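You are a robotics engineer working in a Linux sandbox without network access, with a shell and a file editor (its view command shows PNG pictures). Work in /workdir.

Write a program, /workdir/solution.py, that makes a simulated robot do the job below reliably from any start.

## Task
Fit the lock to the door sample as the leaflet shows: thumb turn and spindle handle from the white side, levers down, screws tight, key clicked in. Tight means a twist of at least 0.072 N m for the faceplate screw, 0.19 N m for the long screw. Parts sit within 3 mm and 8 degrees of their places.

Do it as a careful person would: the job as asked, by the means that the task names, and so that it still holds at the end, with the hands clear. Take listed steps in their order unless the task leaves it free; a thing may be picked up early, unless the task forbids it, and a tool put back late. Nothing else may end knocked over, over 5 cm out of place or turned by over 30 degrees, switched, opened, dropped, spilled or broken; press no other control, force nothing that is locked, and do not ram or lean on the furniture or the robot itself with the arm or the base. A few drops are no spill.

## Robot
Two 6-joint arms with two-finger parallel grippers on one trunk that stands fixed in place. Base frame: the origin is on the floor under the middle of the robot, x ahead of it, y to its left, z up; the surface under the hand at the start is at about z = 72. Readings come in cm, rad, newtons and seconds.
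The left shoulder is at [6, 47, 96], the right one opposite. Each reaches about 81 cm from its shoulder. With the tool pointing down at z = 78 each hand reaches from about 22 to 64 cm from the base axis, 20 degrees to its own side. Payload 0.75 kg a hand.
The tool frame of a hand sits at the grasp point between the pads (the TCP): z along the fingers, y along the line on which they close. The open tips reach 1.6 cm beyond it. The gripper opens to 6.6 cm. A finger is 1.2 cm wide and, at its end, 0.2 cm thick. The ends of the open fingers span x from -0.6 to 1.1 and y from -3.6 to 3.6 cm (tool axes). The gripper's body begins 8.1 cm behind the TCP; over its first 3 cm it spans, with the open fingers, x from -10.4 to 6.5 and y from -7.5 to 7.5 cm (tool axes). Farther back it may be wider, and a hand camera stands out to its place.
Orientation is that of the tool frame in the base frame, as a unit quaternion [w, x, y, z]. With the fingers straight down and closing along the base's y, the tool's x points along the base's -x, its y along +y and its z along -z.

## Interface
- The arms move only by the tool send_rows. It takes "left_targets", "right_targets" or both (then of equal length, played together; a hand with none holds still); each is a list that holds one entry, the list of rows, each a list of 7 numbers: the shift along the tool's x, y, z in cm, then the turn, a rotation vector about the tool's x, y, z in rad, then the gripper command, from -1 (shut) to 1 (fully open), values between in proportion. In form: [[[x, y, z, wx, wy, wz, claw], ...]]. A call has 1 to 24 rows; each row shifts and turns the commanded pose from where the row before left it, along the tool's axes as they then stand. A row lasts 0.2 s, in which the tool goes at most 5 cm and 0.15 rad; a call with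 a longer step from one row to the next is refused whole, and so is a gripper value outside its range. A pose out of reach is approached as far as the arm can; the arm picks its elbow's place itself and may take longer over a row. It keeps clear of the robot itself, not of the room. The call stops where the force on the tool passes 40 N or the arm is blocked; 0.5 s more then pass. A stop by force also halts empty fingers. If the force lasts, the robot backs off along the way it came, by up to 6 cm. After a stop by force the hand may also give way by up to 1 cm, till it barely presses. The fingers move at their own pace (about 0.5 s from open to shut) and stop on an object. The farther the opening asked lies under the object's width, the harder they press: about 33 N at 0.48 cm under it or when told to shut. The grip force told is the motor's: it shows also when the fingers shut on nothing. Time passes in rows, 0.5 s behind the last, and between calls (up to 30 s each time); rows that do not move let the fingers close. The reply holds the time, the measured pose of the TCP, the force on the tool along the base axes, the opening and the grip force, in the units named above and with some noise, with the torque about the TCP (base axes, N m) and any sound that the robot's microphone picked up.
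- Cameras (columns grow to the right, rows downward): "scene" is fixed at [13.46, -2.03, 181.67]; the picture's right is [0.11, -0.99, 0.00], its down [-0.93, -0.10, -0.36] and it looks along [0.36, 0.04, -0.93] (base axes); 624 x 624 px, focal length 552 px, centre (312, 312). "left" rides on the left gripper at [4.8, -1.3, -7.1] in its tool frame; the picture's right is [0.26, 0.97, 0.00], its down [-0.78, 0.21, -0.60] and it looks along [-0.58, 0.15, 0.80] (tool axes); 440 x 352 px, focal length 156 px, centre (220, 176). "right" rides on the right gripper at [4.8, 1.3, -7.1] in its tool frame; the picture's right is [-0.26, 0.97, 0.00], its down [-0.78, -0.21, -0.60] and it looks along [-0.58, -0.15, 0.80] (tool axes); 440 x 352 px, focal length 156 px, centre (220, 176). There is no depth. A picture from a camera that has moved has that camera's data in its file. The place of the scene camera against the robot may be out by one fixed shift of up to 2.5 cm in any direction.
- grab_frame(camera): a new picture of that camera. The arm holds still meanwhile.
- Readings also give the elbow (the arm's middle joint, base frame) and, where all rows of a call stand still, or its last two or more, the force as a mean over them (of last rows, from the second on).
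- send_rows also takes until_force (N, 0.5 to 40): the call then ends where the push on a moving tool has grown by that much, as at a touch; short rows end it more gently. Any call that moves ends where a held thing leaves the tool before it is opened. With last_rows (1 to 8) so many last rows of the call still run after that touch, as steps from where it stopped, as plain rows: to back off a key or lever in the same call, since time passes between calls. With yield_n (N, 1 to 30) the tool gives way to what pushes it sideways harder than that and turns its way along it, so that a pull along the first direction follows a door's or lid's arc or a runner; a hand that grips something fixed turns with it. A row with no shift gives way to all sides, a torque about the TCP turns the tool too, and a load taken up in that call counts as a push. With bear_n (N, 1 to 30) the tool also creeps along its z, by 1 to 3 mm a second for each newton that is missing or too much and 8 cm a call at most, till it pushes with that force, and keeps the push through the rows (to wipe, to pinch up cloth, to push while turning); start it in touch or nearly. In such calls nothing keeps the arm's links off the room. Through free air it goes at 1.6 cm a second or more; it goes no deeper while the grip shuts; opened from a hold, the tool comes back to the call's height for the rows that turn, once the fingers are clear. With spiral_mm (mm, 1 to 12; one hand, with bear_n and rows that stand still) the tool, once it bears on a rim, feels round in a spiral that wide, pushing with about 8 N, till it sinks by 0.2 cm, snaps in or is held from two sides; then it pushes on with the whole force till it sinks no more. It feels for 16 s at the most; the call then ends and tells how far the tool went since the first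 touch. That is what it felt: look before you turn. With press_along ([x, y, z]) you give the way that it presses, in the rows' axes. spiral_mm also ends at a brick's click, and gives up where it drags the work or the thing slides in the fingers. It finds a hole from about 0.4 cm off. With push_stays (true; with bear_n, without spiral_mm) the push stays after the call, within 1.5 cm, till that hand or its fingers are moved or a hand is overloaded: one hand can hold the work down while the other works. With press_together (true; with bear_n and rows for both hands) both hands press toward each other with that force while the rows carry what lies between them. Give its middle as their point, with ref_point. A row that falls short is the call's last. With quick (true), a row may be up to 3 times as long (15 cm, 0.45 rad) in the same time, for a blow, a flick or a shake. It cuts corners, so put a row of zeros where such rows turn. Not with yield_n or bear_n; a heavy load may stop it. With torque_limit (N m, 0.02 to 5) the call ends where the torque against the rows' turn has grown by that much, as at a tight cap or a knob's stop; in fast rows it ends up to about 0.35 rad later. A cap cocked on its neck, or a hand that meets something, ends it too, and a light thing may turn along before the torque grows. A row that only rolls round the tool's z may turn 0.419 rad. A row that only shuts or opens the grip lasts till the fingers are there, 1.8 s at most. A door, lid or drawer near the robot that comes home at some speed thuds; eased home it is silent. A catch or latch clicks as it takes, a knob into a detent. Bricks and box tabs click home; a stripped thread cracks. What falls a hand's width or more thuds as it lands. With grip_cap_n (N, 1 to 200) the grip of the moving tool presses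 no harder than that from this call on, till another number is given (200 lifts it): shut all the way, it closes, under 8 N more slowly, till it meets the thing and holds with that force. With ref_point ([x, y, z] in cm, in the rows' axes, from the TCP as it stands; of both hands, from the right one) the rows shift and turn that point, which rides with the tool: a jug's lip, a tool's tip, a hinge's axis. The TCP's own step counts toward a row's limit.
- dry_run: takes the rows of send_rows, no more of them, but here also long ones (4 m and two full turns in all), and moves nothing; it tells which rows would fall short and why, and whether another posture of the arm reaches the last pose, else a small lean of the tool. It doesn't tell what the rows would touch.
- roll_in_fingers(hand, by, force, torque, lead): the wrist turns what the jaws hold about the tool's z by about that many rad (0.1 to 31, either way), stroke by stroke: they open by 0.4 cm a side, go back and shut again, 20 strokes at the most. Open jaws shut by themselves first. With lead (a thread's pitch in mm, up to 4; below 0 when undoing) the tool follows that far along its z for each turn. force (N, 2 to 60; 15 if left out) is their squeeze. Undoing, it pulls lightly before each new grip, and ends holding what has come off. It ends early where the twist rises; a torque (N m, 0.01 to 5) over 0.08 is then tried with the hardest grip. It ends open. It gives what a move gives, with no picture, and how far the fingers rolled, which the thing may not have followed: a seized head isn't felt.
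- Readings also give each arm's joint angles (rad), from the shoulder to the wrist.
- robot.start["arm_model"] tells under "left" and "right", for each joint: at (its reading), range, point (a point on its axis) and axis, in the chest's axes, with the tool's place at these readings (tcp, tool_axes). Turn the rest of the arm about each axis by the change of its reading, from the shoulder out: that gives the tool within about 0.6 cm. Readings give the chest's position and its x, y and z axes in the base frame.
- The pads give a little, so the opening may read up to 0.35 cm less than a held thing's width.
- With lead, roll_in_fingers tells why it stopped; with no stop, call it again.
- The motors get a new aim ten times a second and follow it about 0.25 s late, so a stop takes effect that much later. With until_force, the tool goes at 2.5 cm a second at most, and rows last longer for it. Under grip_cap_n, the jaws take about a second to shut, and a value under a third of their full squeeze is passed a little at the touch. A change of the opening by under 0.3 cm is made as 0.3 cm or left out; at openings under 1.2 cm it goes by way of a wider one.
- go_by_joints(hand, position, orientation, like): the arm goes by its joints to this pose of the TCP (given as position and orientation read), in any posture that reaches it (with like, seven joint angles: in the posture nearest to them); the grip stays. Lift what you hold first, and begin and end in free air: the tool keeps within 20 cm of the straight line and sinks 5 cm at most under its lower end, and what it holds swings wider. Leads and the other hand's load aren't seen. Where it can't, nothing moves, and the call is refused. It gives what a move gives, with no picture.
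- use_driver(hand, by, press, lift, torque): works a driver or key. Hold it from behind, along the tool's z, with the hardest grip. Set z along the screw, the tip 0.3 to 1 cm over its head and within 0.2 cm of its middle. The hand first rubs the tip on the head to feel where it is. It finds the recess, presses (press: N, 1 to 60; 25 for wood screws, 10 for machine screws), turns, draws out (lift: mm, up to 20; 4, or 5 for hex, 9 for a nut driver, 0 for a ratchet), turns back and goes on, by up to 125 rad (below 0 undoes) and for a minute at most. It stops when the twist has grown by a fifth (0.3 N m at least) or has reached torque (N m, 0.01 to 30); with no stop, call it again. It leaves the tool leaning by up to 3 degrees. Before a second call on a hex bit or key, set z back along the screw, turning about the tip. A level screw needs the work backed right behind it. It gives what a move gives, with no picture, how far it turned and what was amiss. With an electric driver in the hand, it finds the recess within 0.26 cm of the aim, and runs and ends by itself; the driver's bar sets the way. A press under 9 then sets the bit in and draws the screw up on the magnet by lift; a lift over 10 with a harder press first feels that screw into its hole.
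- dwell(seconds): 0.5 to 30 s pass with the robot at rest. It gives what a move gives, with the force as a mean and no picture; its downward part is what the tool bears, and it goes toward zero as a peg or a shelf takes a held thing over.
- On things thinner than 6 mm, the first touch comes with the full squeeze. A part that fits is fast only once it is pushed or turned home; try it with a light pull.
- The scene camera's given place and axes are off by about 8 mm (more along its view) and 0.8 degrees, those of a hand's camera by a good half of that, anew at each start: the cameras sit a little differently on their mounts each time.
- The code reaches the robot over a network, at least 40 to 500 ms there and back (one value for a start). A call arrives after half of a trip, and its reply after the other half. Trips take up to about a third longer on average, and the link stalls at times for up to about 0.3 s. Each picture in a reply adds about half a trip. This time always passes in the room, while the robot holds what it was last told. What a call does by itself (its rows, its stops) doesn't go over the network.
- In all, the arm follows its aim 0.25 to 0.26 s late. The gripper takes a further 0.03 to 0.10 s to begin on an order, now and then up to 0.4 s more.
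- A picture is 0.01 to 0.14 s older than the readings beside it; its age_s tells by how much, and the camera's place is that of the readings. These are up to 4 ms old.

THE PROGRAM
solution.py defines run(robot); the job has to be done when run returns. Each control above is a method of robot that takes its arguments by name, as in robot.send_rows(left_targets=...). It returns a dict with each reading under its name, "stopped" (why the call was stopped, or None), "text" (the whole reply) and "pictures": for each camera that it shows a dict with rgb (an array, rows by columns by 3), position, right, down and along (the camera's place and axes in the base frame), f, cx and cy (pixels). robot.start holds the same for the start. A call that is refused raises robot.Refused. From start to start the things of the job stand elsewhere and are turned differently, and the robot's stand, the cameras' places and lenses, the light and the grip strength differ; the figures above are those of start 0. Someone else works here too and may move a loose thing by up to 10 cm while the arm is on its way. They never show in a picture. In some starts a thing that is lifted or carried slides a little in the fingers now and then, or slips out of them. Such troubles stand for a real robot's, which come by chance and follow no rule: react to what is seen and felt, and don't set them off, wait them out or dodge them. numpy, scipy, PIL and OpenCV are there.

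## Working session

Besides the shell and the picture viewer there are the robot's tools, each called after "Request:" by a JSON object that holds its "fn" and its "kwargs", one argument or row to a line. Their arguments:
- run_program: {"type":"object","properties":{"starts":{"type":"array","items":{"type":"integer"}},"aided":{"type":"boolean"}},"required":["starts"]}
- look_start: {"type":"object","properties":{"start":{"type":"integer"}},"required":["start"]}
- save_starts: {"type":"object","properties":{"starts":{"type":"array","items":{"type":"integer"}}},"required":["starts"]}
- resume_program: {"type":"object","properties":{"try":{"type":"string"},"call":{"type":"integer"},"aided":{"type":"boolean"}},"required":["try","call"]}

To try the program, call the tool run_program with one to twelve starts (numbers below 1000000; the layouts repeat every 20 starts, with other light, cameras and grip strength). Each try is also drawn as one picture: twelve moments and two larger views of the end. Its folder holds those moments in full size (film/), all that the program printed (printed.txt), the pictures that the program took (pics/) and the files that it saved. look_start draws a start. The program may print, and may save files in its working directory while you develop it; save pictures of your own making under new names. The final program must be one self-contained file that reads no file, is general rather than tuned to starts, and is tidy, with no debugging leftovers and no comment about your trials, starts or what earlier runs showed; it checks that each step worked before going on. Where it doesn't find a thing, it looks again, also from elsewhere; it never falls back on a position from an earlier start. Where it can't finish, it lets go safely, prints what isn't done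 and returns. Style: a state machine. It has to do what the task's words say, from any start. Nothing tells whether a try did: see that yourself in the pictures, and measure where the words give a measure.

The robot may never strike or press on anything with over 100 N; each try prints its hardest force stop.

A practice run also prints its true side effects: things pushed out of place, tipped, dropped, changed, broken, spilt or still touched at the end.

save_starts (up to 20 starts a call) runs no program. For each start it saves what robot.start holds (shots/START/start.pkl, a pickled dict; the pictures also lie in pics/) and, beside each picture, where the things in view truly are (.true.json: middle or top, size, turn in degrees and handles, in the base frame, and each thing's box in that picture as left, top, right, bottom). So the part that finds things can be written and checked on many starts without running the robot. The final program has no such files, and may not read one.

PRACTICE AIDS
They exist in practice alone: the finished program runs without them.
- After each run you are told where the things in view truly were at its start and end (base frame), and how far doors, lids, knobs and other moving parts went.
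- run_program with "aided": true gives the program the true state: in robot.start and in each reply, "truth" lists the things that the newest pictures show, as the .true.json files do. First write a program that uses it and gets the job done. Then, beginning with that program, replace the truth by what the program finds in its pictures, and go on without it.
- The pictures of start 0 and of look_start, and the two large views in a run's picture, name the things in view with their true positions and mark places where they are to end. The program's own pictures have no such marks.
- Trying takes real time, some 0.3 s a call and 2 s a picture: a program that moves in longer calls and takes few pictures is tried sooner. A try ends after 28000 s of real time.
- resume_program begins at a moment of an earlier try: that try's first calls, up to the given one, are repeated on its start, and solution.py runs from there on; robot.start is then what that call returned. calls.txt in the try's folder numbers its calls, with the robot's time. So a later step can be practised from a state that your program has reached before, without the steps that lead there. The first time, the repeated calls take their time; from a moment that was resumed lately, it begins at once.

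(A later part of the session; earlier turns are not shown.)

```bash
cd /workdir && cat src/40_vision.py src/50_scene.py src/55_kinematics.py
```

```text
# ----------------------------------------------------------------------------
# Vision: fitting shapes to the edges of a picture.
# ----------------------------------------------------------------------------

class Picture:
    """A picture, the pose of its camera, and the part of it that the fingers leave free."""
    TURNS = 16

    def __init__(self, data, camera):
        self.rgb = np.asarray(data["rgb"], np.float32)
        self.camera = camera
        self.f, self.centre = data["f"], np.array([data["cx"], data["cy"]]) - 0.5
        self.free = np.ones(self.rgb.shape[:2], bool)
        red, green, blue = np.moveaxis(self.rgb, 2, 0)
        light = (red + green + blue) / 3
        self.gain = 130 / (cv2.GaussianBlur(light, (0, 0), 5) + 40)
        self.channels = cv2.GaussianBlur(np.dstack([light, 1.2 * (red - blue), 1.2 * (red - green)]), (0, 0), 0.6)
        smooth = cv2.GaussianBlur(self.channels, (0, 0), 0.7)
        self.slopes = [cv2.Sobel(smooth, cv2.CV_32F, dx, 1 - dx, scale=0.125) * self.gain[..., None] for dx in (1, 0)]
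        self.maps = {}

    @property
    def eye(self):
        return self.camera[:3, 3]

    def project(self, points):
        local = (points - self.eye) @ self.camera[:3, :3]
        depth = np.maximum(local[..., 2], 0.3)
        return self.centre + self.f * local[..., :2] / depth[..., None], depth

    def ray(self, pixel):
        return self.camera[:3, :3] @ np.r_[(np.asarray(pixel) - self.centre) / self.f, 1.0]

    def shows(self, pixels, border=3):
        height, width = self.free.shape
        u, v = np.round(pixels[..., 0]).astype(int), np.round(pixels[..., 1]).astype(int)
        inside = (u >= border) & (u < width - border) & (v >= border) & (v < height - border)
        return inside & self.free[np.clip(v, 0, height - 1), np.clip(u, 0, width - 1)]

    def cover(self, points, margin):
        """Marks the hull of the points as hidden."""
        blind = np.zeros(self.free.shape, np.uint8)
        cv2.fillConvexPoly(blind, cv2.convexHull(self.project(points)[0].astype(np.int32)), 1)
        self.free &= cv2.dilate(blind, np.ones((2 * margin + 1,) * 2, np.uint8)) == 0

    @staticmethod
    def strength(slope, cue):
        """How much a slope across an edge looks like the expected one, from 0 to 1."""
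        size = np.sqrt((slope ** 2).sum(-1))
        signed = np.maximum(1.2 * (slope * CUES[cue]).sum(-1), 0.3 * size)
        return np.where(cue == ANY, size, signed)

    def edge_maps(self, cue, sector, spreads):
        """For one kind and direction of edge: how near such an edge is, at several spreads."""
        if (cue, sector) not in self.maps:
            c, s = np.cos(2 * np.pi * sector / self.TURNS), np.sin(2 * np.pi * sector / self.TURNS)
            across = self.slopes[0] * np.float32(c) + self.slopes[1] * np.float32(s)
            along = self.slopes[1] * np.float32(c) - self.slopes[0] * np.float32(s)
            value = self.strength(across, cue) - np.sqrt((along ** 2).sum(-1)) - 1
            value = np.maximum(value, 0).astype(np.float32)
            peak = cv2.dilate(value, np.ones((3, 3), np.uint8))
            value = value / (peak + 5) * value / (peak + 1e-3)
            value[~self.free] = 0.25
            layers = []
            for spread in spreads:
                wide = cv2.dilate(value, np.ones((2 * (spread // 2) + 1,) * 2, np.uint8))
                layers.append((255 * cv2.blur(wide, (spread | 1,) * 2)).astype(np.uint8))
            self.maps[cue, sector] = np.array(layers)
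        return self.maps[cue, sector]


class Sighting:
    """The edge points that a picture should show of a shape at a pose."""

    def __init__(self, picture, shape, where, solids=()):
        self.picture, self.origin = picture, where[:3, 3]
        rotation = where[:3, :3]
        rows, keep = shape.edges_from(place(inverse(where), picture.eye))
        points = place(where, rows[:, :3])
        pixels, depth = picture.project(points)
        keep &= (depth > 1.5) & picture.shows(pixels)
        keep[keep] = ~hidden(picture.eye, points[keep], shape.solids_at(where) + list(solids))
        self.index = np.flatnonzero(keep)
        rows, self.points, self.pixels = rows[keep], points[keep], pixels[keep]
        ahead = (np.eye(3)[:2] * picture.f - (self.pixels - picture.centre)[..., None] * Z) / depth[keep, None, None]
        ahead = ahead @ picture.camera[:3, :3].T
        self.flow = np.concatenate([ahead, np.cross((self.points - self.origin)[:, None], ahead)], 2)
        tangent = np.einsum("nij,nj->ni", ahead, rows[:, 3:6] @ rotation.T)
        outward = np.einsum("nij,nj->ni", ahead, rows[:, 6:9] @ rotation.T)
        self.normals = unit(tangent[:, ::-1] * [1, -1])
        self.normals[(self.normals * outward).sum(1) < 0] *= -1
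        self.cues = rows[:, 9].astype(int)
        self.weights = rows[:, 10] * np.minimum(np.linalg.norm(tangent, axis=1) * rows[:, 11] / 3, 1.5)
        self.across = np.einsum("ni,nij->nj", self.normals, self.flow)

    def search(self, covariance, rng, count=3):
        """The steps within the covariance that best lay the points on edges, best first."""
        spreads = (15, 9, 5, 3, 1)
        share = np.cumsum(self.weights) / self.weights.sum()
        chosen = np.searchsorted(share, (np.arange(200) + 0.5) / 200)
        angles = np.arctan2(self.normals[chosen, 1], self.normals[chosen, 0])
        sectors = np.round(angles / (2 * np.pi) * Picture.TURNS).astype(int) % Picture.TURNS
        sectors = np.where(self.cues[chosen] == ANY, sectors % (Picture.TURNS // 2), sectors)
        kinds, kind = np.unique(self.cues[chosen] * Picture.TURNS + sectors, return_inverse=True)
        maps = np.array([self.picture.edge_maps(*divmod(k, Picture.TURNS), spreads) for k in kinds])
        flow, across = self.flow[chosen].reshape(-1, 6), self.across[chosen]
        prior, metric = np.linalg.inv(covariance), across.T @ across / len(across)
        limit = np.array(maps.shape[:1:-1]) - 1
        steps = np.vstack([np.zeros(6), rng.normal(size=(5000, 6)) @ np.linalg.cholesky(covariance).T * 1.2])
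        reach = np.sqrt(np.trace(metric @ covariance))
        for level, spread in enumerate(spreads):
            if spread > 2 * reach + 3:
                continue
            for _ in range(2):
                pixels = self.pixels[chosen] + (steps @ flow.T).reshape(len(steps), -1, 2)
                u, v = np.moveaxis(np.clip(pixels + 0.5, 0, limit).astype(np.int32), 2, 0)
                score = maps[kind, level, v, u].mean(1) / 255 - 0.002 * ((steps @ prior) * steps).sum(1)
                best = self.distinct(steps[np.argsort(-score)[:600]], metric, 0.3 * spread, 100)
                scatter = np.linalg.cholesky(np.linalg.inv(prior * 4 + metric * 6 / (0.5 * spread + 0.5) ** 2))
                steps = np.vstack([best, np.repeat(best, 2000 // len(best), 0)])
                steps[len(best):] += rng.normal(size=(len(steps) - len(best), 6)) @ scatter.T
        return self.distinct(best, metric, 1.5, count)

    @staticmethod
    def distinct(steps, metric, apart, count):
        """The first steps that differ from each other by so many pixels."""
        inner = steps @ metric @ steps.T
        near = np.diag(inner)[:, None] + np.diag(inner) - 2 * inner < apart ** 2
        left, taken = np.ones(len(steps), bool), []
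        while left.any() and len(taken) < count:
            taken.append(left.argmax())
            left &= ~near[taken[-1]]
        return steps[taken]

    def measure(self, reach):
        """For each point: how far off the nearest fitting edge is, in pixels, and how clear."""
        offsets = np.arange(-reach - 1, reach + 1.01, 0.5)
        line = self.pixels[:, None] + offsets[:, None] * self.normals[:, None]
        side = (self.normals[:, ::-1] * [1, -1])[:, None]
        profile = sum(cv2.remap(self.picture.channels, (line + k * side).astype(np.float32), None, cv2.INTER_CUBIC,
                                borderMode=cv2.BORDER_REPLICATE) for k in (-1, 0, 1)) / 3
        u, v = np.round(self.pixels).astype(int).T
        slope = (profile[:, 2:] - profile[:, :-2]) * self.picture.gain[v, u, None, None]
        value = Picture.strength(slope, self.cues[:, None])
        before, here, after = value[:, :-2], value[:, 1:-1], value[:, 2:]
        offsets = offsets[2:-2]
        merit = np.where((here > before) & (here >= after), here, 0) * np.exp(-0.5 * (offsets / (0.6 * reach)) ** 2)
        rows, best = np.arange(len(value)), merit.argmax(1)
        before, here, after = before[rows, best], here[rows, best], after[rows, best]
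        offset = offsets[best] + np.clip(0.25 * (after - before) / (2 * here - before - after + 1e-6), -0.3, 0.3)
        clarity = np.where(merit[rows, best] > 0, here ** 2 / (here ** 2 + 36), 0)
        return offset, clarity


class Fit:
    """A shape's pose in a picture, what the picture tells of it, and the share of its edges found."""

    def __init__(self, where, information=None, support=0.0, extent=0.0):
        self.pose, self.support, self.extent = where, support, extent
        self.information = np.zeros((6, 6)) if information is None else information
        self.covariance = None


def refine(picture, shape, start, guess, covariance, solids):
    """Draws the shape from a start pose onto the nearest edges; guess and covariance are the prior."""
    prior, where, result = np.linalg.inv(covariance), start, Fit(start)
    for reach in (4, 3, 2, 2):
        sighting = Sighting(picture, shape, where, solids)
        if sighting.weights.sum() < 3:
            return Fit(guess)
        offset, clarity = sighting.measure(reach)
        step, back = np.zeros(6), difference(guess, where)
        for scale in (0.5, 0.35, 0.25, 0.25):
            agreement = 1 / (1 + ((offset - sighting.across @ step) / (scale * reach)) ** 2)
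            weighted = sighting.across.T * (sighting.weights * clarity * agreement)
            information = weighted @ sighting.across
            step = np.linalg.solve(information + prior, weighted @ offset + prior @ back)
        where = nudged(where, step)
        found = clarity * np.exp(-0.5 * ((offset - sighting.across @ step) / 0.8) ** 2)
        result = Fit(where, information, np.average(found, weights=sighting.weights), sighting.weights.sum())
    result.covariance = np.linalg.inv(result.information + prior)
    return result


def fit_shape(picture, shape, guess, covariance, solids=()):
    """The pose near the guess at which the shape fits the picture best."""
    rng, prior = np.random.default_rng(0), np.linalg.inv(covariance)

    def merit(fit):
        step = difference(fit.pose, guess)
        return fit.support - 0.003 * step @ prior @ step

    best = refine(picture, shape, guess, guess, covariance, solids)
    for narrowing in (1.0, 0.1):
        start = guess if narrowing == 1 else best.pose
        sighting = Sighting(picture, shape, start, solids)
        if sighting.weights.sum() < 3:
            break
        fits = [refine(picture, shape, nudged(start, step), guess, covariance, solids)
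                for step in sighting.search(covariance * narrowing, rng)]
        best = max(fits + [best], key=merit)
        if np.abs(sighting.across @ difference(best.pose, start)).max() < 6:
            break
    return best


# ----------------------------------------------------------------------------
# The scene: a tree of frames whose errors one Kalman filter keeps track of.
# ----------------------------------------------------------------------------

def both(rotation):
    return np.kron(np.eye(2), rotation)


class Frame:
    """A pose relative to a parent frame; its error is a step in the parent's axes."""

    def __init__(self, scene, parent, local, covariance):
        self.scene, self.parent, self.local = scene, parent, local
        self.slot = scene.enrol(self, covariance)

    @property
    def pose(self):
        return self.local if self.parent is None else self.parent.pose @ self.local

    def inherited(self, parent):
        """The parent's axes, and how the errors of the scene move this frame by way of that parent."""
        if parent is None:
            return np.eye(3), np.zeros((6, len(self.scene.covariance)))
        above = parent.pose
        return above[:3, :3], carry(self.pose[:3, 3] - above[:3, 3]) @ parent.effect()

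    def own_effect(self):
        return np.eye(6)

    def effect(self, against=None):
        """How the errors of the scene move this frame, in base axes; or move it against another."""
        rotation, result = self.inherited(self.parent)
        result[:, self.slot] += both(rotation) @ self.own_effect()
        return result if against is None else result - self.inherited(against)[1]

    def spread(self, against=None):
        effect = self.effect(against)
        return effect @ self.scene.covariance @ effect.T

    def correct(self, step):
        self.local = nudged(self.local, step)

    def loosen(self, covariance):
        """Adds doubt, given in the frame's own axes."""
        turned = both(self.local[:3, :3])
        self.scene.covariance[self.slot, self.slot] += turned @ covariance @ turned.T

    def reset(self, parent, local, covariance):
        """Forgets all that was known of the frame."""
        self.parent, self.local = parent, local
        self.scene.covariance[self.slot] = self.scene.covariance[:, self.slot] = 0
        self.loosen(covariance)

    def hand_to(self, parent):
        """From now on the frame moves with another parent."""
        rotation, inherited = self.inherited(parent)
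        change = np.eye(len(self.scene.covariance))
        change[self.slot] = both(rotation.T) @ (self.effect() - inherited)
        self.scene.covariance = change @ self.scene.covariance @ change.T
        self.local, self.parent = self.pose if parent is None else inverse(parent.pose) @ self.pose, parent


class Thing(Frame):
    def __init__(self, scene, name, shape, weight=0.0, centre=(0, 0, 0)):
        super().__init__(scene, None, np.eye(4), doubt(0, 0))
        self.name, self.shape, self.weight, self.centre, self.known = name, shape, weight, centre, False

    def solids(self):
        return self.shape.solids_at(self.pose) if self.known else []


class Scene:
    def __init__(self):
        self.frames, self.arms, self.covariance = [], [], np.zeros((0, 0))

    def enrol(self, frame, covariance):
        slot = slice(len(self.covariance), len(self.covariance) + 6)
        self.covariance = np.pad(self.covariance, (0, 6))
        self.covariance[slot, slot] = covariance
        self.frames.append(frame)
        return slot

    def solids(self, without=()):
        return [solid for frame in self.frames if isinstance(frame, Thing) and frame not in without
                for solid in frame.solids()]

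    def update(self, effect, prior, step, posterior):
        """Takes in that the errors' effect, which had the prior, is now this step with the posterior."""
        gain = self.covariance @ effect.T @ np.linalg.inv(prior)
        self.covariance -= gain @ (prior - posterior) @ gain.T
        self.covariance = (self.covariance + self.covariance.T) / 2
        for frame in self.frames:
            frame.correct(gain[frame.slot] @ step)

    def tie(self, frame, against, where, covariance):
        """Takes in that a frame lies at a pose, as seen from another, within a covariance in base axes."""
        effect = frame.effect(against)
        spread = effect @ self.covariance @ effect.T
        self.update(effect, spread + covariance, difference(where, frame.pose), np.zeros((6, 6)))

    def fit(self, picture, arm, thing):
        """Fits a thing to a picture of an arm's camera, near to where it is believed to be."""
        picture.camera = arm.camera.pose
        spread = thing.spread(arm.camera) + doubt(0.015, 0.08)
        solids = self.solids(without=[thing]) + arm.other.solids()
        return fit_shape(picture, thing.shape, thing.pose, spread, solids), spread

    def sight(self, picture, arm, thing, least=0.5):
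        """Learns from a picture where a thing is; tells whether the picture showed it."""
        fit, spread = self.fit(picture, arm, thing)
        seen = fit.support >= least and fit.extent >= 8
        if seen:
            self.update(thing.effect(arm.camera), spread, difference(fit.pose, thing.pose), fit.covariance)
            picture.camera = arm.camera.pose
        return seen


# ----------------------------------------------------------------------------
# Kinematics of one arm, for whole arrays of postures at once.
# ----------------------------------------------------------------------------

UPPER_ARM, FOREARM, HAND = np.array([6.0, 0.0, 30.0]), 30.0, 19.98
TOOL_AXES = np.array([[0, 0, 1.0], [0, 1, 0], [-1, 0, 0]])
LOWEST = np.array([-2.9, -1.6, 0.36, -2.95, -1.74, -2.95])
HIGHEST = np.array([2.9, 1.15, 2.75, 2.95, 1.9, 2.95])


def spin(axis, angles):
    """Rotations about one of the three axes."""
    result = np.zeros(np.shape(angles) + (3, 3))
    i, j = (axis + 1) % 3, (axis + 2) % 3
    result[..., axis, axis] = 1
    result[..., i, i] = result[..., j, j] = np.cos(angles)
    result[..., j, i] = np.sin(angles)
    result[..., i, j] = -result[..., j, i]
    return result


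def chain(sense, joints):
    """Tool pose against the shoulder, and each joint's axis and pivot. The left arm's sense is -1."""
    waist, shoulder, elbow, roll, pitch, twist = np.moveaxis(np.asarray(joints, float), -1, 0)
    base = spin(2, sense * waist)
    upper = base @ spin(1, shoulder)
    fore = upper @ spin(1, elbow - np.pi / 2) @ spin(0, sense * roll)
    hand = fore @ spin(1, pitch) @ spin(0, sense * twist)
    bend = upper @ UPPER_ARM
    wrist = bend + FOREARM * fore[..., 0]
    tool = np.zeros(base.shape[:-2] + (4, 4))
    tool[..., :3, :3], tool[..., :3, 3], tool[..., 3, 3] = hand @ TOOL_AXES, wrist + HAND * hand[..., 0], 1
    pivots = np.stack([0 * bend, 0 * bend, bend, wrist, wrist, wrist], -2)
    return tool, np.stack([sense * base[..., 2], base[..., 1], base[..., 1],
                           sense * fore[..., 0], fore[..., 1], sense * hand[..., 0]], -2), pivots


def jacobian(sense, joints):
    tool, directions, pivots = chain(sense, joints)
    return np.vstack([np.cross(directions, tool[:3, 3] - pivots).T, directions.T])


def postures(sense, tool):
    """The two sets of joint angles, wrist bent either way, for tool poses; NaN where out of reach."""
    x, y, z = np.moveaxis(tool[..., :3, 3] - HAND * tool[..., :3, 2], -1, 0)
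    upper, lean = np.linalg.norm(UPPER_ARM), np.arctan2(UPPER_ARM[0], UPPER_ARM[2])
    cosine = (x * x + y * y + z * z - upper ** 2 - FOREARM ** 2) / (2 * upper * FOREARM)
    bend = np.arccos(np.where(np.abs(cosine) <= 1, cosine, np.nan))
    rise = np.arctan2(z, np.hypot(x, y)) + np.arctan2(FOREARM * np.sin(bend), upper + FOREARM * np.cos(bend))
    waist, shoulder, elbow = np.arctan2(y, x), np.pi / 2 - lean - rise, bend + lean
    wrist = np.swapaxes(spin(2, waist) @ spin(1, shoulder + elbow - np.pi / 2), -1, -2) @ tool[..., :3, :3] @ TOOL_AXES.T
    return np.array([np.stack([sense * waist, shoulder, elbow,
                               sense * np.arctan2(way * wrist[..., 1, 0], -way * wrist[..., 2, 0]),
                               way * np.arccos(np.clip(wrist[..., 0, 0], -1, 1)),
                               sense * np.arctan2(way * wrist[..., 0, 1], way * wrist[..., 0, 2])], -1)
                     for way in (1, -1)])


def leeway(joints):
    """How far the joints are from their nearest limit; below zero beyond it or out of reach."""
    return np.nan_to_num(np.minimum(joints - LOWEST, HIGHEST - joints).min(-1), nan=-1.0)


def ease(joints):
    """A merit for postures that are far from the limits, the straight wrist and a twisted forearm."""
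    return (8 * np.minimum(leeway(joints), 0.35) + 4 * np.minimum(np.abs(joints[..., 4]), 0.4)
            - 0.15 * np.abs(joints[..., 3]) - 0.1 * np.abs(joints[..., 5]))


def gaps(centres, radii, solids):
    """The least gap between sets of balls and the solids."""
    if not solids:
        return np.full(centres.shape[:-2], np.inf)
    frames = np.array([solid[0] for solid in solids], np.float32)
    halves = np.array([solid[1] for solid in solids], np.float32)
    local = centres.astype(np.float32) @ np.concatenate(frames[:, :3, :3], 1)
    local = local.reshape(centres.shape[:-1] + (len(solids), 3)) - np.einsum("si,sij->sj", frames[:, :3, 3], frames[:, :3, :3])
    beyond = np.abs(local) - halves
    distance = np.sqrt((np.maximum(beyond, 0) ** 2).sum(-1)) + np.minimum(beyond.max(-1), 0)
    return (distance.min(-1) - radii).min(-1)
```

```bash
cd /workdir && cat src/58_arm.py src/70_job.py
```

```text
# ----------------------------------------------------------------------------
# One arm: its calibration, its ways through free air and its closed-loop moves.
# ----------------------------------------------------------------------------

class Trouble(Exception):
    """A step did not go as planned."""


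class Links(Frame):
    """The chain from shoulder to tool; its error is each joint's offset from its reading."""

    def __init__(self, scene, base, sense):
        super().__init__(scene, base, np.eye(4), np.eye(6) * (1.8 * DEG) ** 2)
        self.sense, self.readings, self.offsets = sense, np.zeros(6), np.zeros(6)

    def own_effect(self):
        return jacobian(self.sense, self.readings + self.offsets)

    def correct(self, step):
        self.offsets = self.offsets + step
        self.local = chain(self.sense, self.readings + self.offsets)[0]


class Friction:
    """Learns by how much each joint's aim must lead it: sag + way * drag."""
    SCATTER = np.array([1.0, 2.5, 4, 4, 3, 4]) * 1e-3
    SAG_DOUBT, DRAG_DOUBT = np.array([1, 7, 6, 8, 6, 5]) * 1e-3, np.array([0.6, 2.5, 1.2, 1, 1, 1]) * 1e-3

    def __init__(self):
        self.sag = np.array([0, -13, -3, 0, 0, 0]) * 1e-3
        self.usual = np.array([1.8, 14, 7.5, 4, 4, 3]) * 1e-3
        self.drag, self.covariance = self.usual, np.zeros((6, 2, 2))
        self.forget(1.0)

    def forget(self, share):
        self.drag = self.drag + share * (self.usual - self.drag)
        self.covariance *= 1 - share
        self.covariance[:, 0, 0] += share * self.SAG_DOUBT ** 2
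        self.covariance[:, 1, 1] += share * self.DRAG_DOUBT ** 2

    def lead(self, ways):
        return self.sag + ways * self.drag

    def learn(self, lags, moved, ways):
        """A joint that moved shows its lead; one that was to move and stuck needs more."""
        stuck = np.abs(moved) < 6e-4
        ways = np.where(stuck | (np.abs(moved) > 0.02), ways, np.sign(moved))
        pattern = np.column_stack([np.ones(6), ways])
        cross = np.einsum("jab,jb->ja", self.covariance, pattern)
        variance = (cross * pattern).sum(1) + self.SCATTER ** 2
        surprise = lags + stuck * ways * 0.6 * np.sqrt(variance) - self.lead(ways)
        told = (ways != 0) & (~stuck | (surprise * ways > 0))
        gain = cross * (told / variance)[:, None]
        self.sag = self.sag + gain[:, 0] * surprise
        self.drag = np.clip(self.drag + gain[:, 1] * surprise, 0.5 * self.usual, 1.8 * self.usual)
        self.covariance -= ~stuck[:, None, None] * gain[:, :, None] * cross[:, None]


class Arm:
    STIFFNESS = np.array([43, 265, 227, 30, 100, 10.0])    # N m / rad
    LEVERS = np.array([60, 55, 40, 14, 22, 10.0])          # about how far the hand goes per rad
    SLACK = doubt(0.07, 0.15, lever=(0, 0, 10))            # what the calibration cannot explain
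    SUBSETS = [np.flatnonzero(mask >> np.arange(6) & 1) for mask in range(64)]
    FIXTURES = [(pose((-1, 0, 41)), np.array([18.5, 70, 41.5]), False)]

    def __init__(self, robot, scene, name):
        self.robot, self.scene, self.name = robot, scene, name
        self.sense = -1 if name == "left" else 1
        self.shoulder = pose((6, -47 * self.sense, 96))
        self.base = Frame(scene, None, self.shoulder, doubt(0.4, 0.5))
        self.links = Links(scene, self.base, self.sense)
        self.tool = Frame(scene, self.links, np.eye(4), self.SLACK)
        self.friction, self.claw, self.load = Friction(), 1.0, None
        self.read(robot.start)
        self.command, self.aim, self.target = self.measured, self.joints, self.joints
        self.ways = np.zeros(6)
        data = robot.start["pictures"][name]
        view = pose(data["position"], axes(data["along"], data["right"]))
        self.camera = Frame(scene, self.tool, inverse(self.measured) @ view, doubt(0.4, 0.4))
        self.lens = data
        scene.arms.append(self)

    @property
    def other(self):
        return next(arm for arm in self.scene.arms if arm is not self)

    @property
    def joints(self):
        return self.links.readings

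    # Readings

    def read(self, reply):
        w, x, y, z = reply[self.name + "_orientation"]
        self.measured = pose(reply[self.name + "_position"], Rotation.from_quat([x, y, z, w]).as_matrix())
        self.opening = reply[self.name + "_grip_width"]
        self.force = np.array(reply.get(self.name + "_mean force", reply[self.name + "_contact_force"]))
        self.torque = np.array(reply[self.name + "_ft_torque"])
        joints = np.delete(reply[self.name + "_joint angles"], 2)
        trust = np.repeat([0.12, 0.7], 3)
        miss = trust * difference(self.measured, self.shoulder @ chain(self.sense, joints)[0])
        effect = trust[:, None] * jacobian(self.sense, joints)
        joints = joints + np.linalg.solve(effect.T @ effect + np.eye(6), effect.T @ miss)
        way = np.abs(joints - self.joints).sum()
        self.links.readings = joints
        self.links.correct(0)
        if way > 0.004:
            self.fade(np.exp(-way / 0.8))
            self.friction.forget(min(0.03 + way, 1.0))

    def fade(self, kept):
        """What was learnt of the slack holds only near the posture where it was seen."""
        slot, covariance = self.tool.slot, self.scene.covariance
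        covariance[slot] *= kept
        covariance[:, slot] *= kept
        covariance[slot, slot] += (1 - kept ** 2) * self.SLACK
        self.tool.local = between(np.eye(4), self.tool.local, kept)

    def call(self, method, **arguments):
        reply = method(**arguments)
        for arm in self.scene.arms:
            arm.read(reply)
        return reply

    def look(self):
        return self.masked(self.robot.grab_frame(camera=self.name)["pictures"][self.name])

    def masked(self, data):
        picture = Picture(data, self.camera.pose)
        for side in (-1, 1):
            picture.cover(place(self.tool.pose, finger_hull(self.opening, side)), 2)
        return picture

    # Postures

    def solve(self, tools):
        """Both sets of joint readings at which the tool truly has these poses."""
        return postures(self.sense, inverse(self.base.pose) @ tools @ inverse(self.tool.local)) - self.links.offsets

    def nearest(self, tool, joints):
        options = self.solve(tool)
        options[:, 3::2] = (options[:, 3::2] - joints[3::2] + np.pi) % (2 * np.pi) + joints[3::2] - np.pi
        return options[np.argmin(np.nan_to_num(np.abs(options - joints).sum(1)))]

    def balls(self, joints, opening=None, laden=True):
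        """Centres and radii of balls that fill out the arm and its load."""
        tool, _, pivots = chain(self.sense, joints + self.links.offsets)
        balls = hand_balls(self.opening if opening is None else opening)
        if laden and self.load is not None:
            balls = np.vstack([balls, self.load.shape.balls(self.load.local)])
        hand = balls[:, :3] @ np.swapaxes(tool[..., :3, :3], -1, -2) + tool[..., None, :3, 3]
        shares = np.linspace(0, 1, 6)[:, None]
        forearm = pivots[..., 2:3, :] * (1 - shares) + pivots[..., 3:4, :] * shares
        return place(self.base.pose, np.concatenate([hand, forearm], -2)), np.r_[balls[:, 3], np.full(6, 4.0)]

    def solids(self):
        centres, radii = self.balls(self.joints, laden=False)
        return [(pose(centre, self.tool.pose[:3, :3]), np.full(3, 0.75 * radius), False)
                for centre, radius in zip(centres, radii)]

    def clearance(self, joints, without=(), opening=None, laden=True, alone=False):
        """The least gap that the arm leaves in each posture to the bench, the things and the other arm."""
        centres, radii = self.balls(joints, opening, laden)
        gap = np.minimum(gaps(centres, radii, self.scene.solids([self.load, *without]) + self.FIXTURES),
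                         (centres[..., 2] - radii).min(-1) - BENCH)
        if alone:
            return gap
        others, their_radii = self.other.balls(self.other.joints, laden=False)
        apart = (cdist(centres.reshape(-1, 3), others) - their_radii).min(1).reshape(centres.shape[:-1])
        return np.minimum(gap, (apart - radii).min(-1) - 0.5)

    def route(self, goal, margin=2.5, tilt=180):
        """Postures that lead to a goal through free air, with the load tilted by no more than asked."""
        start, rng = self.joints, np.random.default_rng(0)
        ends = np.array([start, goal])
        allowed = np.minimum(self.clearance(ends) - 0.3, margin)
        up = chain(self.sense, start)[0][2, :3]

        def clear(joints):
            away = np.abs((joints[:, None] - ends) * self.LEVERS).sum(2)
            upright = chain(self.sense, joints)[0][:, 2, :3] @ up >= np.cos(tilt * DEG) - 1e-9
            return upright & (self.clearance(joints) > np.minimum((allowed + 0.08 * away).min(1), margin))

        def free(a, b):
            return clear(np.linspace(a, b, int(np.abs((b - a) * self.LEVERS).sum() / 2.5) + 3)).all()

        if free(start, goal):
            return [goal]
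        samples = start + np.clip(rng.uniform(-0.3, 1.3, (500, 1)), 0, 1) * (goal - start)
        samples += rng.uniform(0, 1, (500, 1)) * (rng.normal(size=(500, 6)) * [0.3, 0.3, 0.4, 0.4, 0.4, 0.4]
                                                  + [0, -0.6, 0.1, 0, 0.2, 0])
        samples = samples[leeway(samples) > 0]
        nodes = np.vstack([ends, samples[clear(samples)][:120]])
        lengths, checked = cdist(nodes * self.LEVERS, nodes * self.LEVERS) ** 1.2 + 8, set()
        for _ in range(600):
            distances, before = dijkstra(lengths, indices=0, return_predecessors=True)
            if np.isinf(distances[1]):
                break
            path = [1]
            while path[0]:
                path.insert(0, before[path[0]])
            for a, b in zip(path, path[1:]):
                if (a, b) not in checked and not free(nodes[a], nodes[b]):
                    lengths[a, b] = lengths[b, a] = 0
                    break
                checked.add((a, b))
            else:
                return list(nodes[path[1:]])
        raise Trouble(f"the {self.name} arm finds no free way")

    def vantage(self, points, direction, distance, margin=2.5):
        """A posture from which the camera sees the points from about that direction and distance."""
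        rng, count, middle = np.random.default_rng(0), 3000, np.mean(points, 0)
        picture = self.masked(self.lens)
        wander = np.linspace(0, 1, count)[:, None]
        views = unit(unit(direction) + 0.45 * wander * rng.normal(size=(count, 3)))
        ranges = distance * (1 + 0.5 * wander ** 2 * rng.uniform(size=(count, 1)))
        sides = unit(np.cross(views, rng.normal(size=(count, 3))))
        cameras = np.tile(np.eye(4), (count, 1, 1))
        aside = spin(1, rng.normal(size=count) * 0.2) @ spin(0, rng.uniform(-0.65, -0.2, count))
        cameras[:, :3, :3] = np.stack([sides, np.cross(views, sides), views], 2) @ aside
        cameras[:, :3, 3] = middle - views * ranges
        local = (points - cameras[:, None, :3, 3]) @ cameras[:, :3, :3]
        pixels = picture.centre + picture.f * local[..., :2] / np.maximum(local[..., 2:], 0.1)
        shown = np.mean([picture.shows(pixels + [0, shift], 15) for shift in (0, 15)], (0, 2))
        joints = self.solve(cameras @ inverse(self.camera.local))
        cost = (8 * (1 - shown) + 3 * np.linalg.norm(views - unit(direction), axis=1) + 2 * ranges[:, 0] / distance
                + 0.008 * np.abs((joints - self.joints) * self.LEVERS).sum(-1) + 0.15 * np.abs(joints[..., 3]))
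        cost[(leeway(joints) < 0.03) | (np.abs(joints[..., 4]) < 0.2)] = np.inf
        order = np.argsort(cost.ravel())[:min(np.isfinite(cost).sum(), 600)]
        order = order[self.clearance(joints.reshape(-1, 6)[order]) > margin][:25]
        if not len(order):
            raise Trouble(f"the {self.name} arm finds no place to look from")
        solids = self.other.solids()
        veiled = [hidden(cameras[i % count, :3, 3], points, solids).mean() for i in order]
        return joints.reshape(-1, 6)[order[np.argmin(cost.ravel()[order] + 8 * np.array(veiled))]]

    # Moves

    def rows_to(self, aims, pace):
        """Rows that lead the aim through these joint angles, easing off at both ends."""
        path, marks = np.array([self.aim, *aims]), [0.0]
        for start, end in zip(path, path[1:]):
            tools = chain(self.sense, np.linspace(start, end, 5))[0]
            motion = np.array([difference(b, a) for a, b in zip(tools, tools[1:])])
            marks.append(marks[-1] + max(4 * np.linalg.norm(motion[:, :3], axis=1).max(), 1e-3,
                                         4 * np.linalg.norm(motion[:, 3:], axis=1).max() / 0.03,
                                         np.abs(end - start).max() / 0.035))
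        stops = [0.0]
        while stops[-1] < marks[-1]:
            done, left = stops[-1], marks[-1] - stops[-1]
            stops.append(min(done + min(pace, 1 + 1.5 * done, 0.15 + 0.55 * left), marks[-1]))
        stops = sorted({*stops[1:], *np.array(marks[1:])[np.diff(marks) > 2 * pace]})
        aims = np.column_stack([np.interp(stops, marks, angles) for angles in path.T])
        rows = []
        for tool in self.shoulder @ chain(self.sense, aims)[0]:
            change = inverse(self.command) @ tool
            shift, twist = change[:3, 3].round(2), turn_vector(change[:3, :3]).round(4)
            self.command = self.command @ pose(shift, turn(twist))
            rows.append([*shift.tolist(), *twist.tolist(), self.claw])
        self.aim = path[-1]
        return rows

    def send(self, rows, **options):
        for first in range(0, len(rows), 24):
            reply = self.call(self.robot.send_rows, **{self.name + "_targets": [rows[first:first + 24]]}, **options)
            if reply["stopped"] or "out of reach" in reply["text"]:
                self.rest()
                raise Trouble(reply["stopped"] or f"the {self.name} arm fell short")
        return reply

    def rest(self):
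        """Sets the aim to where the arm is; so it is known again after a move that was cut short."""
        self.target, self.ways = self.joints, np.zeros(6)
        self.aim = self.joints + self.friction.sag + self.give(self.joints)
        self.command = self.shoulder @ chain(self.sense, self.aim)[0]
        x, y, z, w = Rotation.from_matrix(self.command[:3, :3]).as_quat().tolist()
        self.call(self.robot.go_by_joints, hand=self.name, position=self.command[:3, 3].tolist(),
                  orientation=[w, x, y, z], like=np.insert(self.aim, 2, 0).tolist())

    def give(self, joints, force=np.zeros(3)):
        """How far the soft joints yield when the tool bears its load and pushes with a force."""
        effect = jacobian(self.sense, joints)
        torques = force @ effect[:3]
        if self.load is not None:
            lever = chain(self.sense, joints)[0][:3, :3] @ place(self.load.local, self.load.centre)
            torques = torques + self.load.weight * (carry(lever) @ effect)[2]
        return torques / 100 / self.STIFFNESS

    def follow(self, targets, pace=4.0, force=np.zeros(3), free=True):
        """Leads the joints through these readings, the tool pushing with a force."""
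        before, aims = self.joints, []
        for target in targets:
            step = target - self.target
            self.ways = np.where(np.abs(step) > 0.004 * np.abs(step).max(), np.sign(step), self.ways)
            self.target = target
            aims.append(target + self.friction.lead(self.ways) + self.give(target, force))
        self.send(self.rows_to(aims, pace))
        if free:
            self.friction.learn(self.aim - self.joints - self.give(self.joints), self.joints - before, self.ways)

    def travel(self, goal, pace=4.0, **limits):
        self.follow(self.route(goal, **limits), pace)

    def track(self, tools):
        """The joint readings along tool poses, going on from the last target."""
        targets = [self.target]
        for tool in tools:
            targets.append(self.nearest(tool, targets[-1]))
            if leeway(targets[-1]) < -0.04:
                raise Trouble(f"the {self.name} arm cannot reach that far")
        return targets[1:]

    def line(self, goal, pace=1.5, free=True):
        """Moves the tool straight to a pose."""
        start, self.target = self.tool.pose, self.joints
        step = difference(goal, start)
        count = int(max(np.linalg.norm(step[:3]), 25 * np.linalg.norm(step[3:])) / pace) + 1
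        self.follow(self.track([between(start, goal, (i + 1) / count) for i in range(count)]), free=free)

    def settle(self, goal, tolerance, tries=10, free=True):
        """Brings the tool to a pose within a covariance, each time by the joints that spoil the least."""
        weight = np.linalg.cholesky(np.linalg.inv(tolerance)).T
        for _ in range(tries):
            miss = weight @ difference(goal, self.tool.pose)
            if np.linalg.norm(miss) < 1:
                return True
            effect = weight @ self.tool.effect()[:, self.links.slot]
            noise = ((effect * 0.7 * Friction.SCATTER) ** 2).sum(0)
            options = []
            for subset in self.SUBSETS[1:]:
                part, step = effect[:, subset], np.zeros(6)
                step[subset] = np.linalg.solve(part.T @ part + 200 * np.eye(len(subset)), part.T @ miss)
                options.append((((miss - effect @ step) ** 2).sum() + noise[subset].sum(), step))
            step = min(options, key=lambda option: option[0])[1]
            self.target, self.ways = self.joints, np.zeros(6)
            self.follow([self.joints + step], free=free)
        return np.linalg.norm(weight @ difference(goal, self.tool.pose)) < 1

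    def lean(self, goal, force, ahead=False):
        """Aims the tool at a pose and adds what it takes to push with a force there."""
        if not ahead:
            self.target = self.joints
        self.follow(self.track([goal]), force=force, free=False)

    def haul(self, goal, limit, stride=0.8, force=0.0):
        """Moves the tool straight to a pose against a load, by a force up to a limit; returns the way left."""
        way = unit(goal[:3, 3] - self.tool.pose[:3, 3])
        force = force * way
        for _ in range(70):
            left = way @ difference(goal, self.tool.pose)[:3]
            if left < 0.15 or force @ way > limit:
                break
            stop = shifted(goal, -way * max(left - stride, 0))
            self.lean(stop, force)
            miss = difference(stop, self.tool.pose)[:3]
            force = force + 1.5 * miss + 1.5 * way * np.clip(miss @ way / min(left, stride), -1, 1)
        return left

    def relax(self):
        self.target, self.ways = self.joints, np.zeros(6)
        self.follow([self.joints], pace=1.5, free=False)

    def grip(self, opening, **options):
        self.claw = float(np.clip(opening / 3.3 - 1, -1, 1))
        self.send([[0, 0, 0, 0, 0, 0, self.claw]] * 2, **options)
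        return self.opening


# ----------------------------------------------------------------------------
# The job.
# ----------------------------------------------------------------------------

def lying(shift, angle):
    """Doubt about a thing that stands on the bench, in base axes."""
    return doubt([shift, shift, 0.03], [0.1, 0.1, angle])


class Job:
    def __init__(self, robot):
        self.scene = scene = Scene()
        self.left, self.right = Arm(robot, scene, "left"), Arm(robot, scene, "right")
        self.door = Thing(scene, "door", door_shape())
        self.lock = Thing(scene, "lock", lock_shape(), 4.0, (0, 0, -3))
        self.holder = Thing(scene, "holder", block_shape((-5, -3, 0), (5, 3, 4)))
        self.cylinder = Thing(scene, "cylinder", cylinder_shape())
        self.key = Thing(scene, "key", key_shape())
        self.driver = Thing(scene, "driver", driver_shape(), 3.0, (0, 0, 15))
        self.block = Thing(scene, "block", block_shape((-3.5, -5.25, 0), (3.5, 5.25, 7)))
        self.stand = Thing(scene, "stand", block_shape((-2, -6, -4.5), (2, 6, 0)))
        self.spindle = Thing(scene, "spindle handle", handle_shape(True))
        self.socket = Thing(scene, "socket handle", handle_shape(False))
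        self.screws = [Thing(scene, "screw", screw_shape(length)) for length in (2.4, 2.4, 5.8)]
        self.fingers = Thing(scene, "fingers", Shape())
        for arm in scene.arms:
            self.check_camera(arm, robot.start["pictures"][arm.name])

    def check_camera(self, arm, data):
        """The fingers show how the camera sits on the hand."""
        self.fingers.shape = finger_shape(arm.opening)
        self.fingers.reset(arm.tool, np.eye(4), doubt(0.005, 0.02))
        return self.scene.sight(Picture(data, arm.camera.pose), arm, self.fingers)

    def see(self, arm, *things):
        picture = arm.look()
        return all([self.scene.sight(picture, arm, thing) for thing in things])

    def choose(self, arm, thing, grasps, opening, later=(), prefer=0.0, back=4.0):
        """The grasp that leaves the most room, now and at the thing's later places, and the posture before it."""
        grasps = np.array(grasps)
        tools = np.stack([thing.pose @ grasps @ pose(-back * Z), *(where @ grasps for where in (thing.pose, *later))], 1)
        joints = arm.solve(tools)
        valid = leeway(joints).min(-1) > 0
        gap = np.full(valid.shape, -np.inf)
        gap[valid] = arm.clearance(joints[valid][:, :2], (), opening, alone=True).min(-1)
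        if later:
            gap[valid] = np.minimum(gap[valid], arm.clearance(joints[valid][:, 2:], [thing], opening, alone=True).min(-1))
        merit = ease(joints).min(-1) + np.minimum(gap, 1.5) + 3 * np.minimum(gap, 0) + prefer
        merit[~valid] = -np.inf
        way, index = np.unravel_index(np.argmax(merit), merit.shape)
        if not gap[way, index] > -0.6:
            raise Trouble(f"the {arm.name} arm finds no way to take the {thing.name}")
        return grasps[index], joints[way, index, 0]

    def stance(self, arm, places, without=()):
        """Of these poses for the load, the one that the arm reaches best, and the posture for it."""
        joints = arm.solve(np.array(places) @ inverse(arm.load.local))
        merit = ease(joints) - 0.003 * np.abs((joints - arm.joints) * arm.LEVERS).sum(-1)
        valid = leeway(joints) > 0
        merit[valid] += np.minimum(arm.clearance(joints[valid], without, laden=False, alone=True), 2)
        if not valid.any():
            raise Trouble(f"the {arm.name} arm cannot bring the {arm.load.name} there")
        way, index = np.unravel_index(np.argmax(np.where(valid, merit, -np.inf)), merit.shape)
        return places[index], joints[way, index]

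    def take(self, arm, thing, grasp, standoff, opening, width, **options):
        """Goes to the standoff, looks, closes in and shuts the fingers on a thing of that width."""
        arm.grip(opening)
        arm.travel(standoff)
        for back in (2.0, 0.0):
            if not self.see(arm, thing):
                raise Trouble(f"the {thing.name} is not where it was")
            arm.line(thing.pose @ grasp @ pose(-back * Z))
        arm.settle(thing.pose @ grasp, doubt(0.12, 1.5), tries=4)
        if abs(arm.grip(0, **options) + 0.1 - width) > 0.35:
            raise Trouble(f"the fingers missed the {thing.name}")
        thing.hand_to(arm.tool)
        arm.load = thing

    def let_go(self, arm, opening, parent=None):
        arm.load.hand_to(parent)
        arm.load = None
        arm.grip(opening)


def pinch(point, approach, closing, depth=1.1):
    """The tool's pose with a point between the fingertips, `depth` beyond the tool's centre."""
    rotation = axes(approach, np.cross(closing, approach))
    return pose(np.asarray(point) - rotation @ [0.35, 0, depth], rotation)


def fan(point, closing, level, angles, depth=1.1):
    """Pinches that come from a level direction or steeper, with the hand either way up."""
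    return [pinch(point, np.cos(a * DEG) * level - np.sin(a * DEG) * Z, side * closing, depth)
            for a in angles for side in (1, -1)]
```

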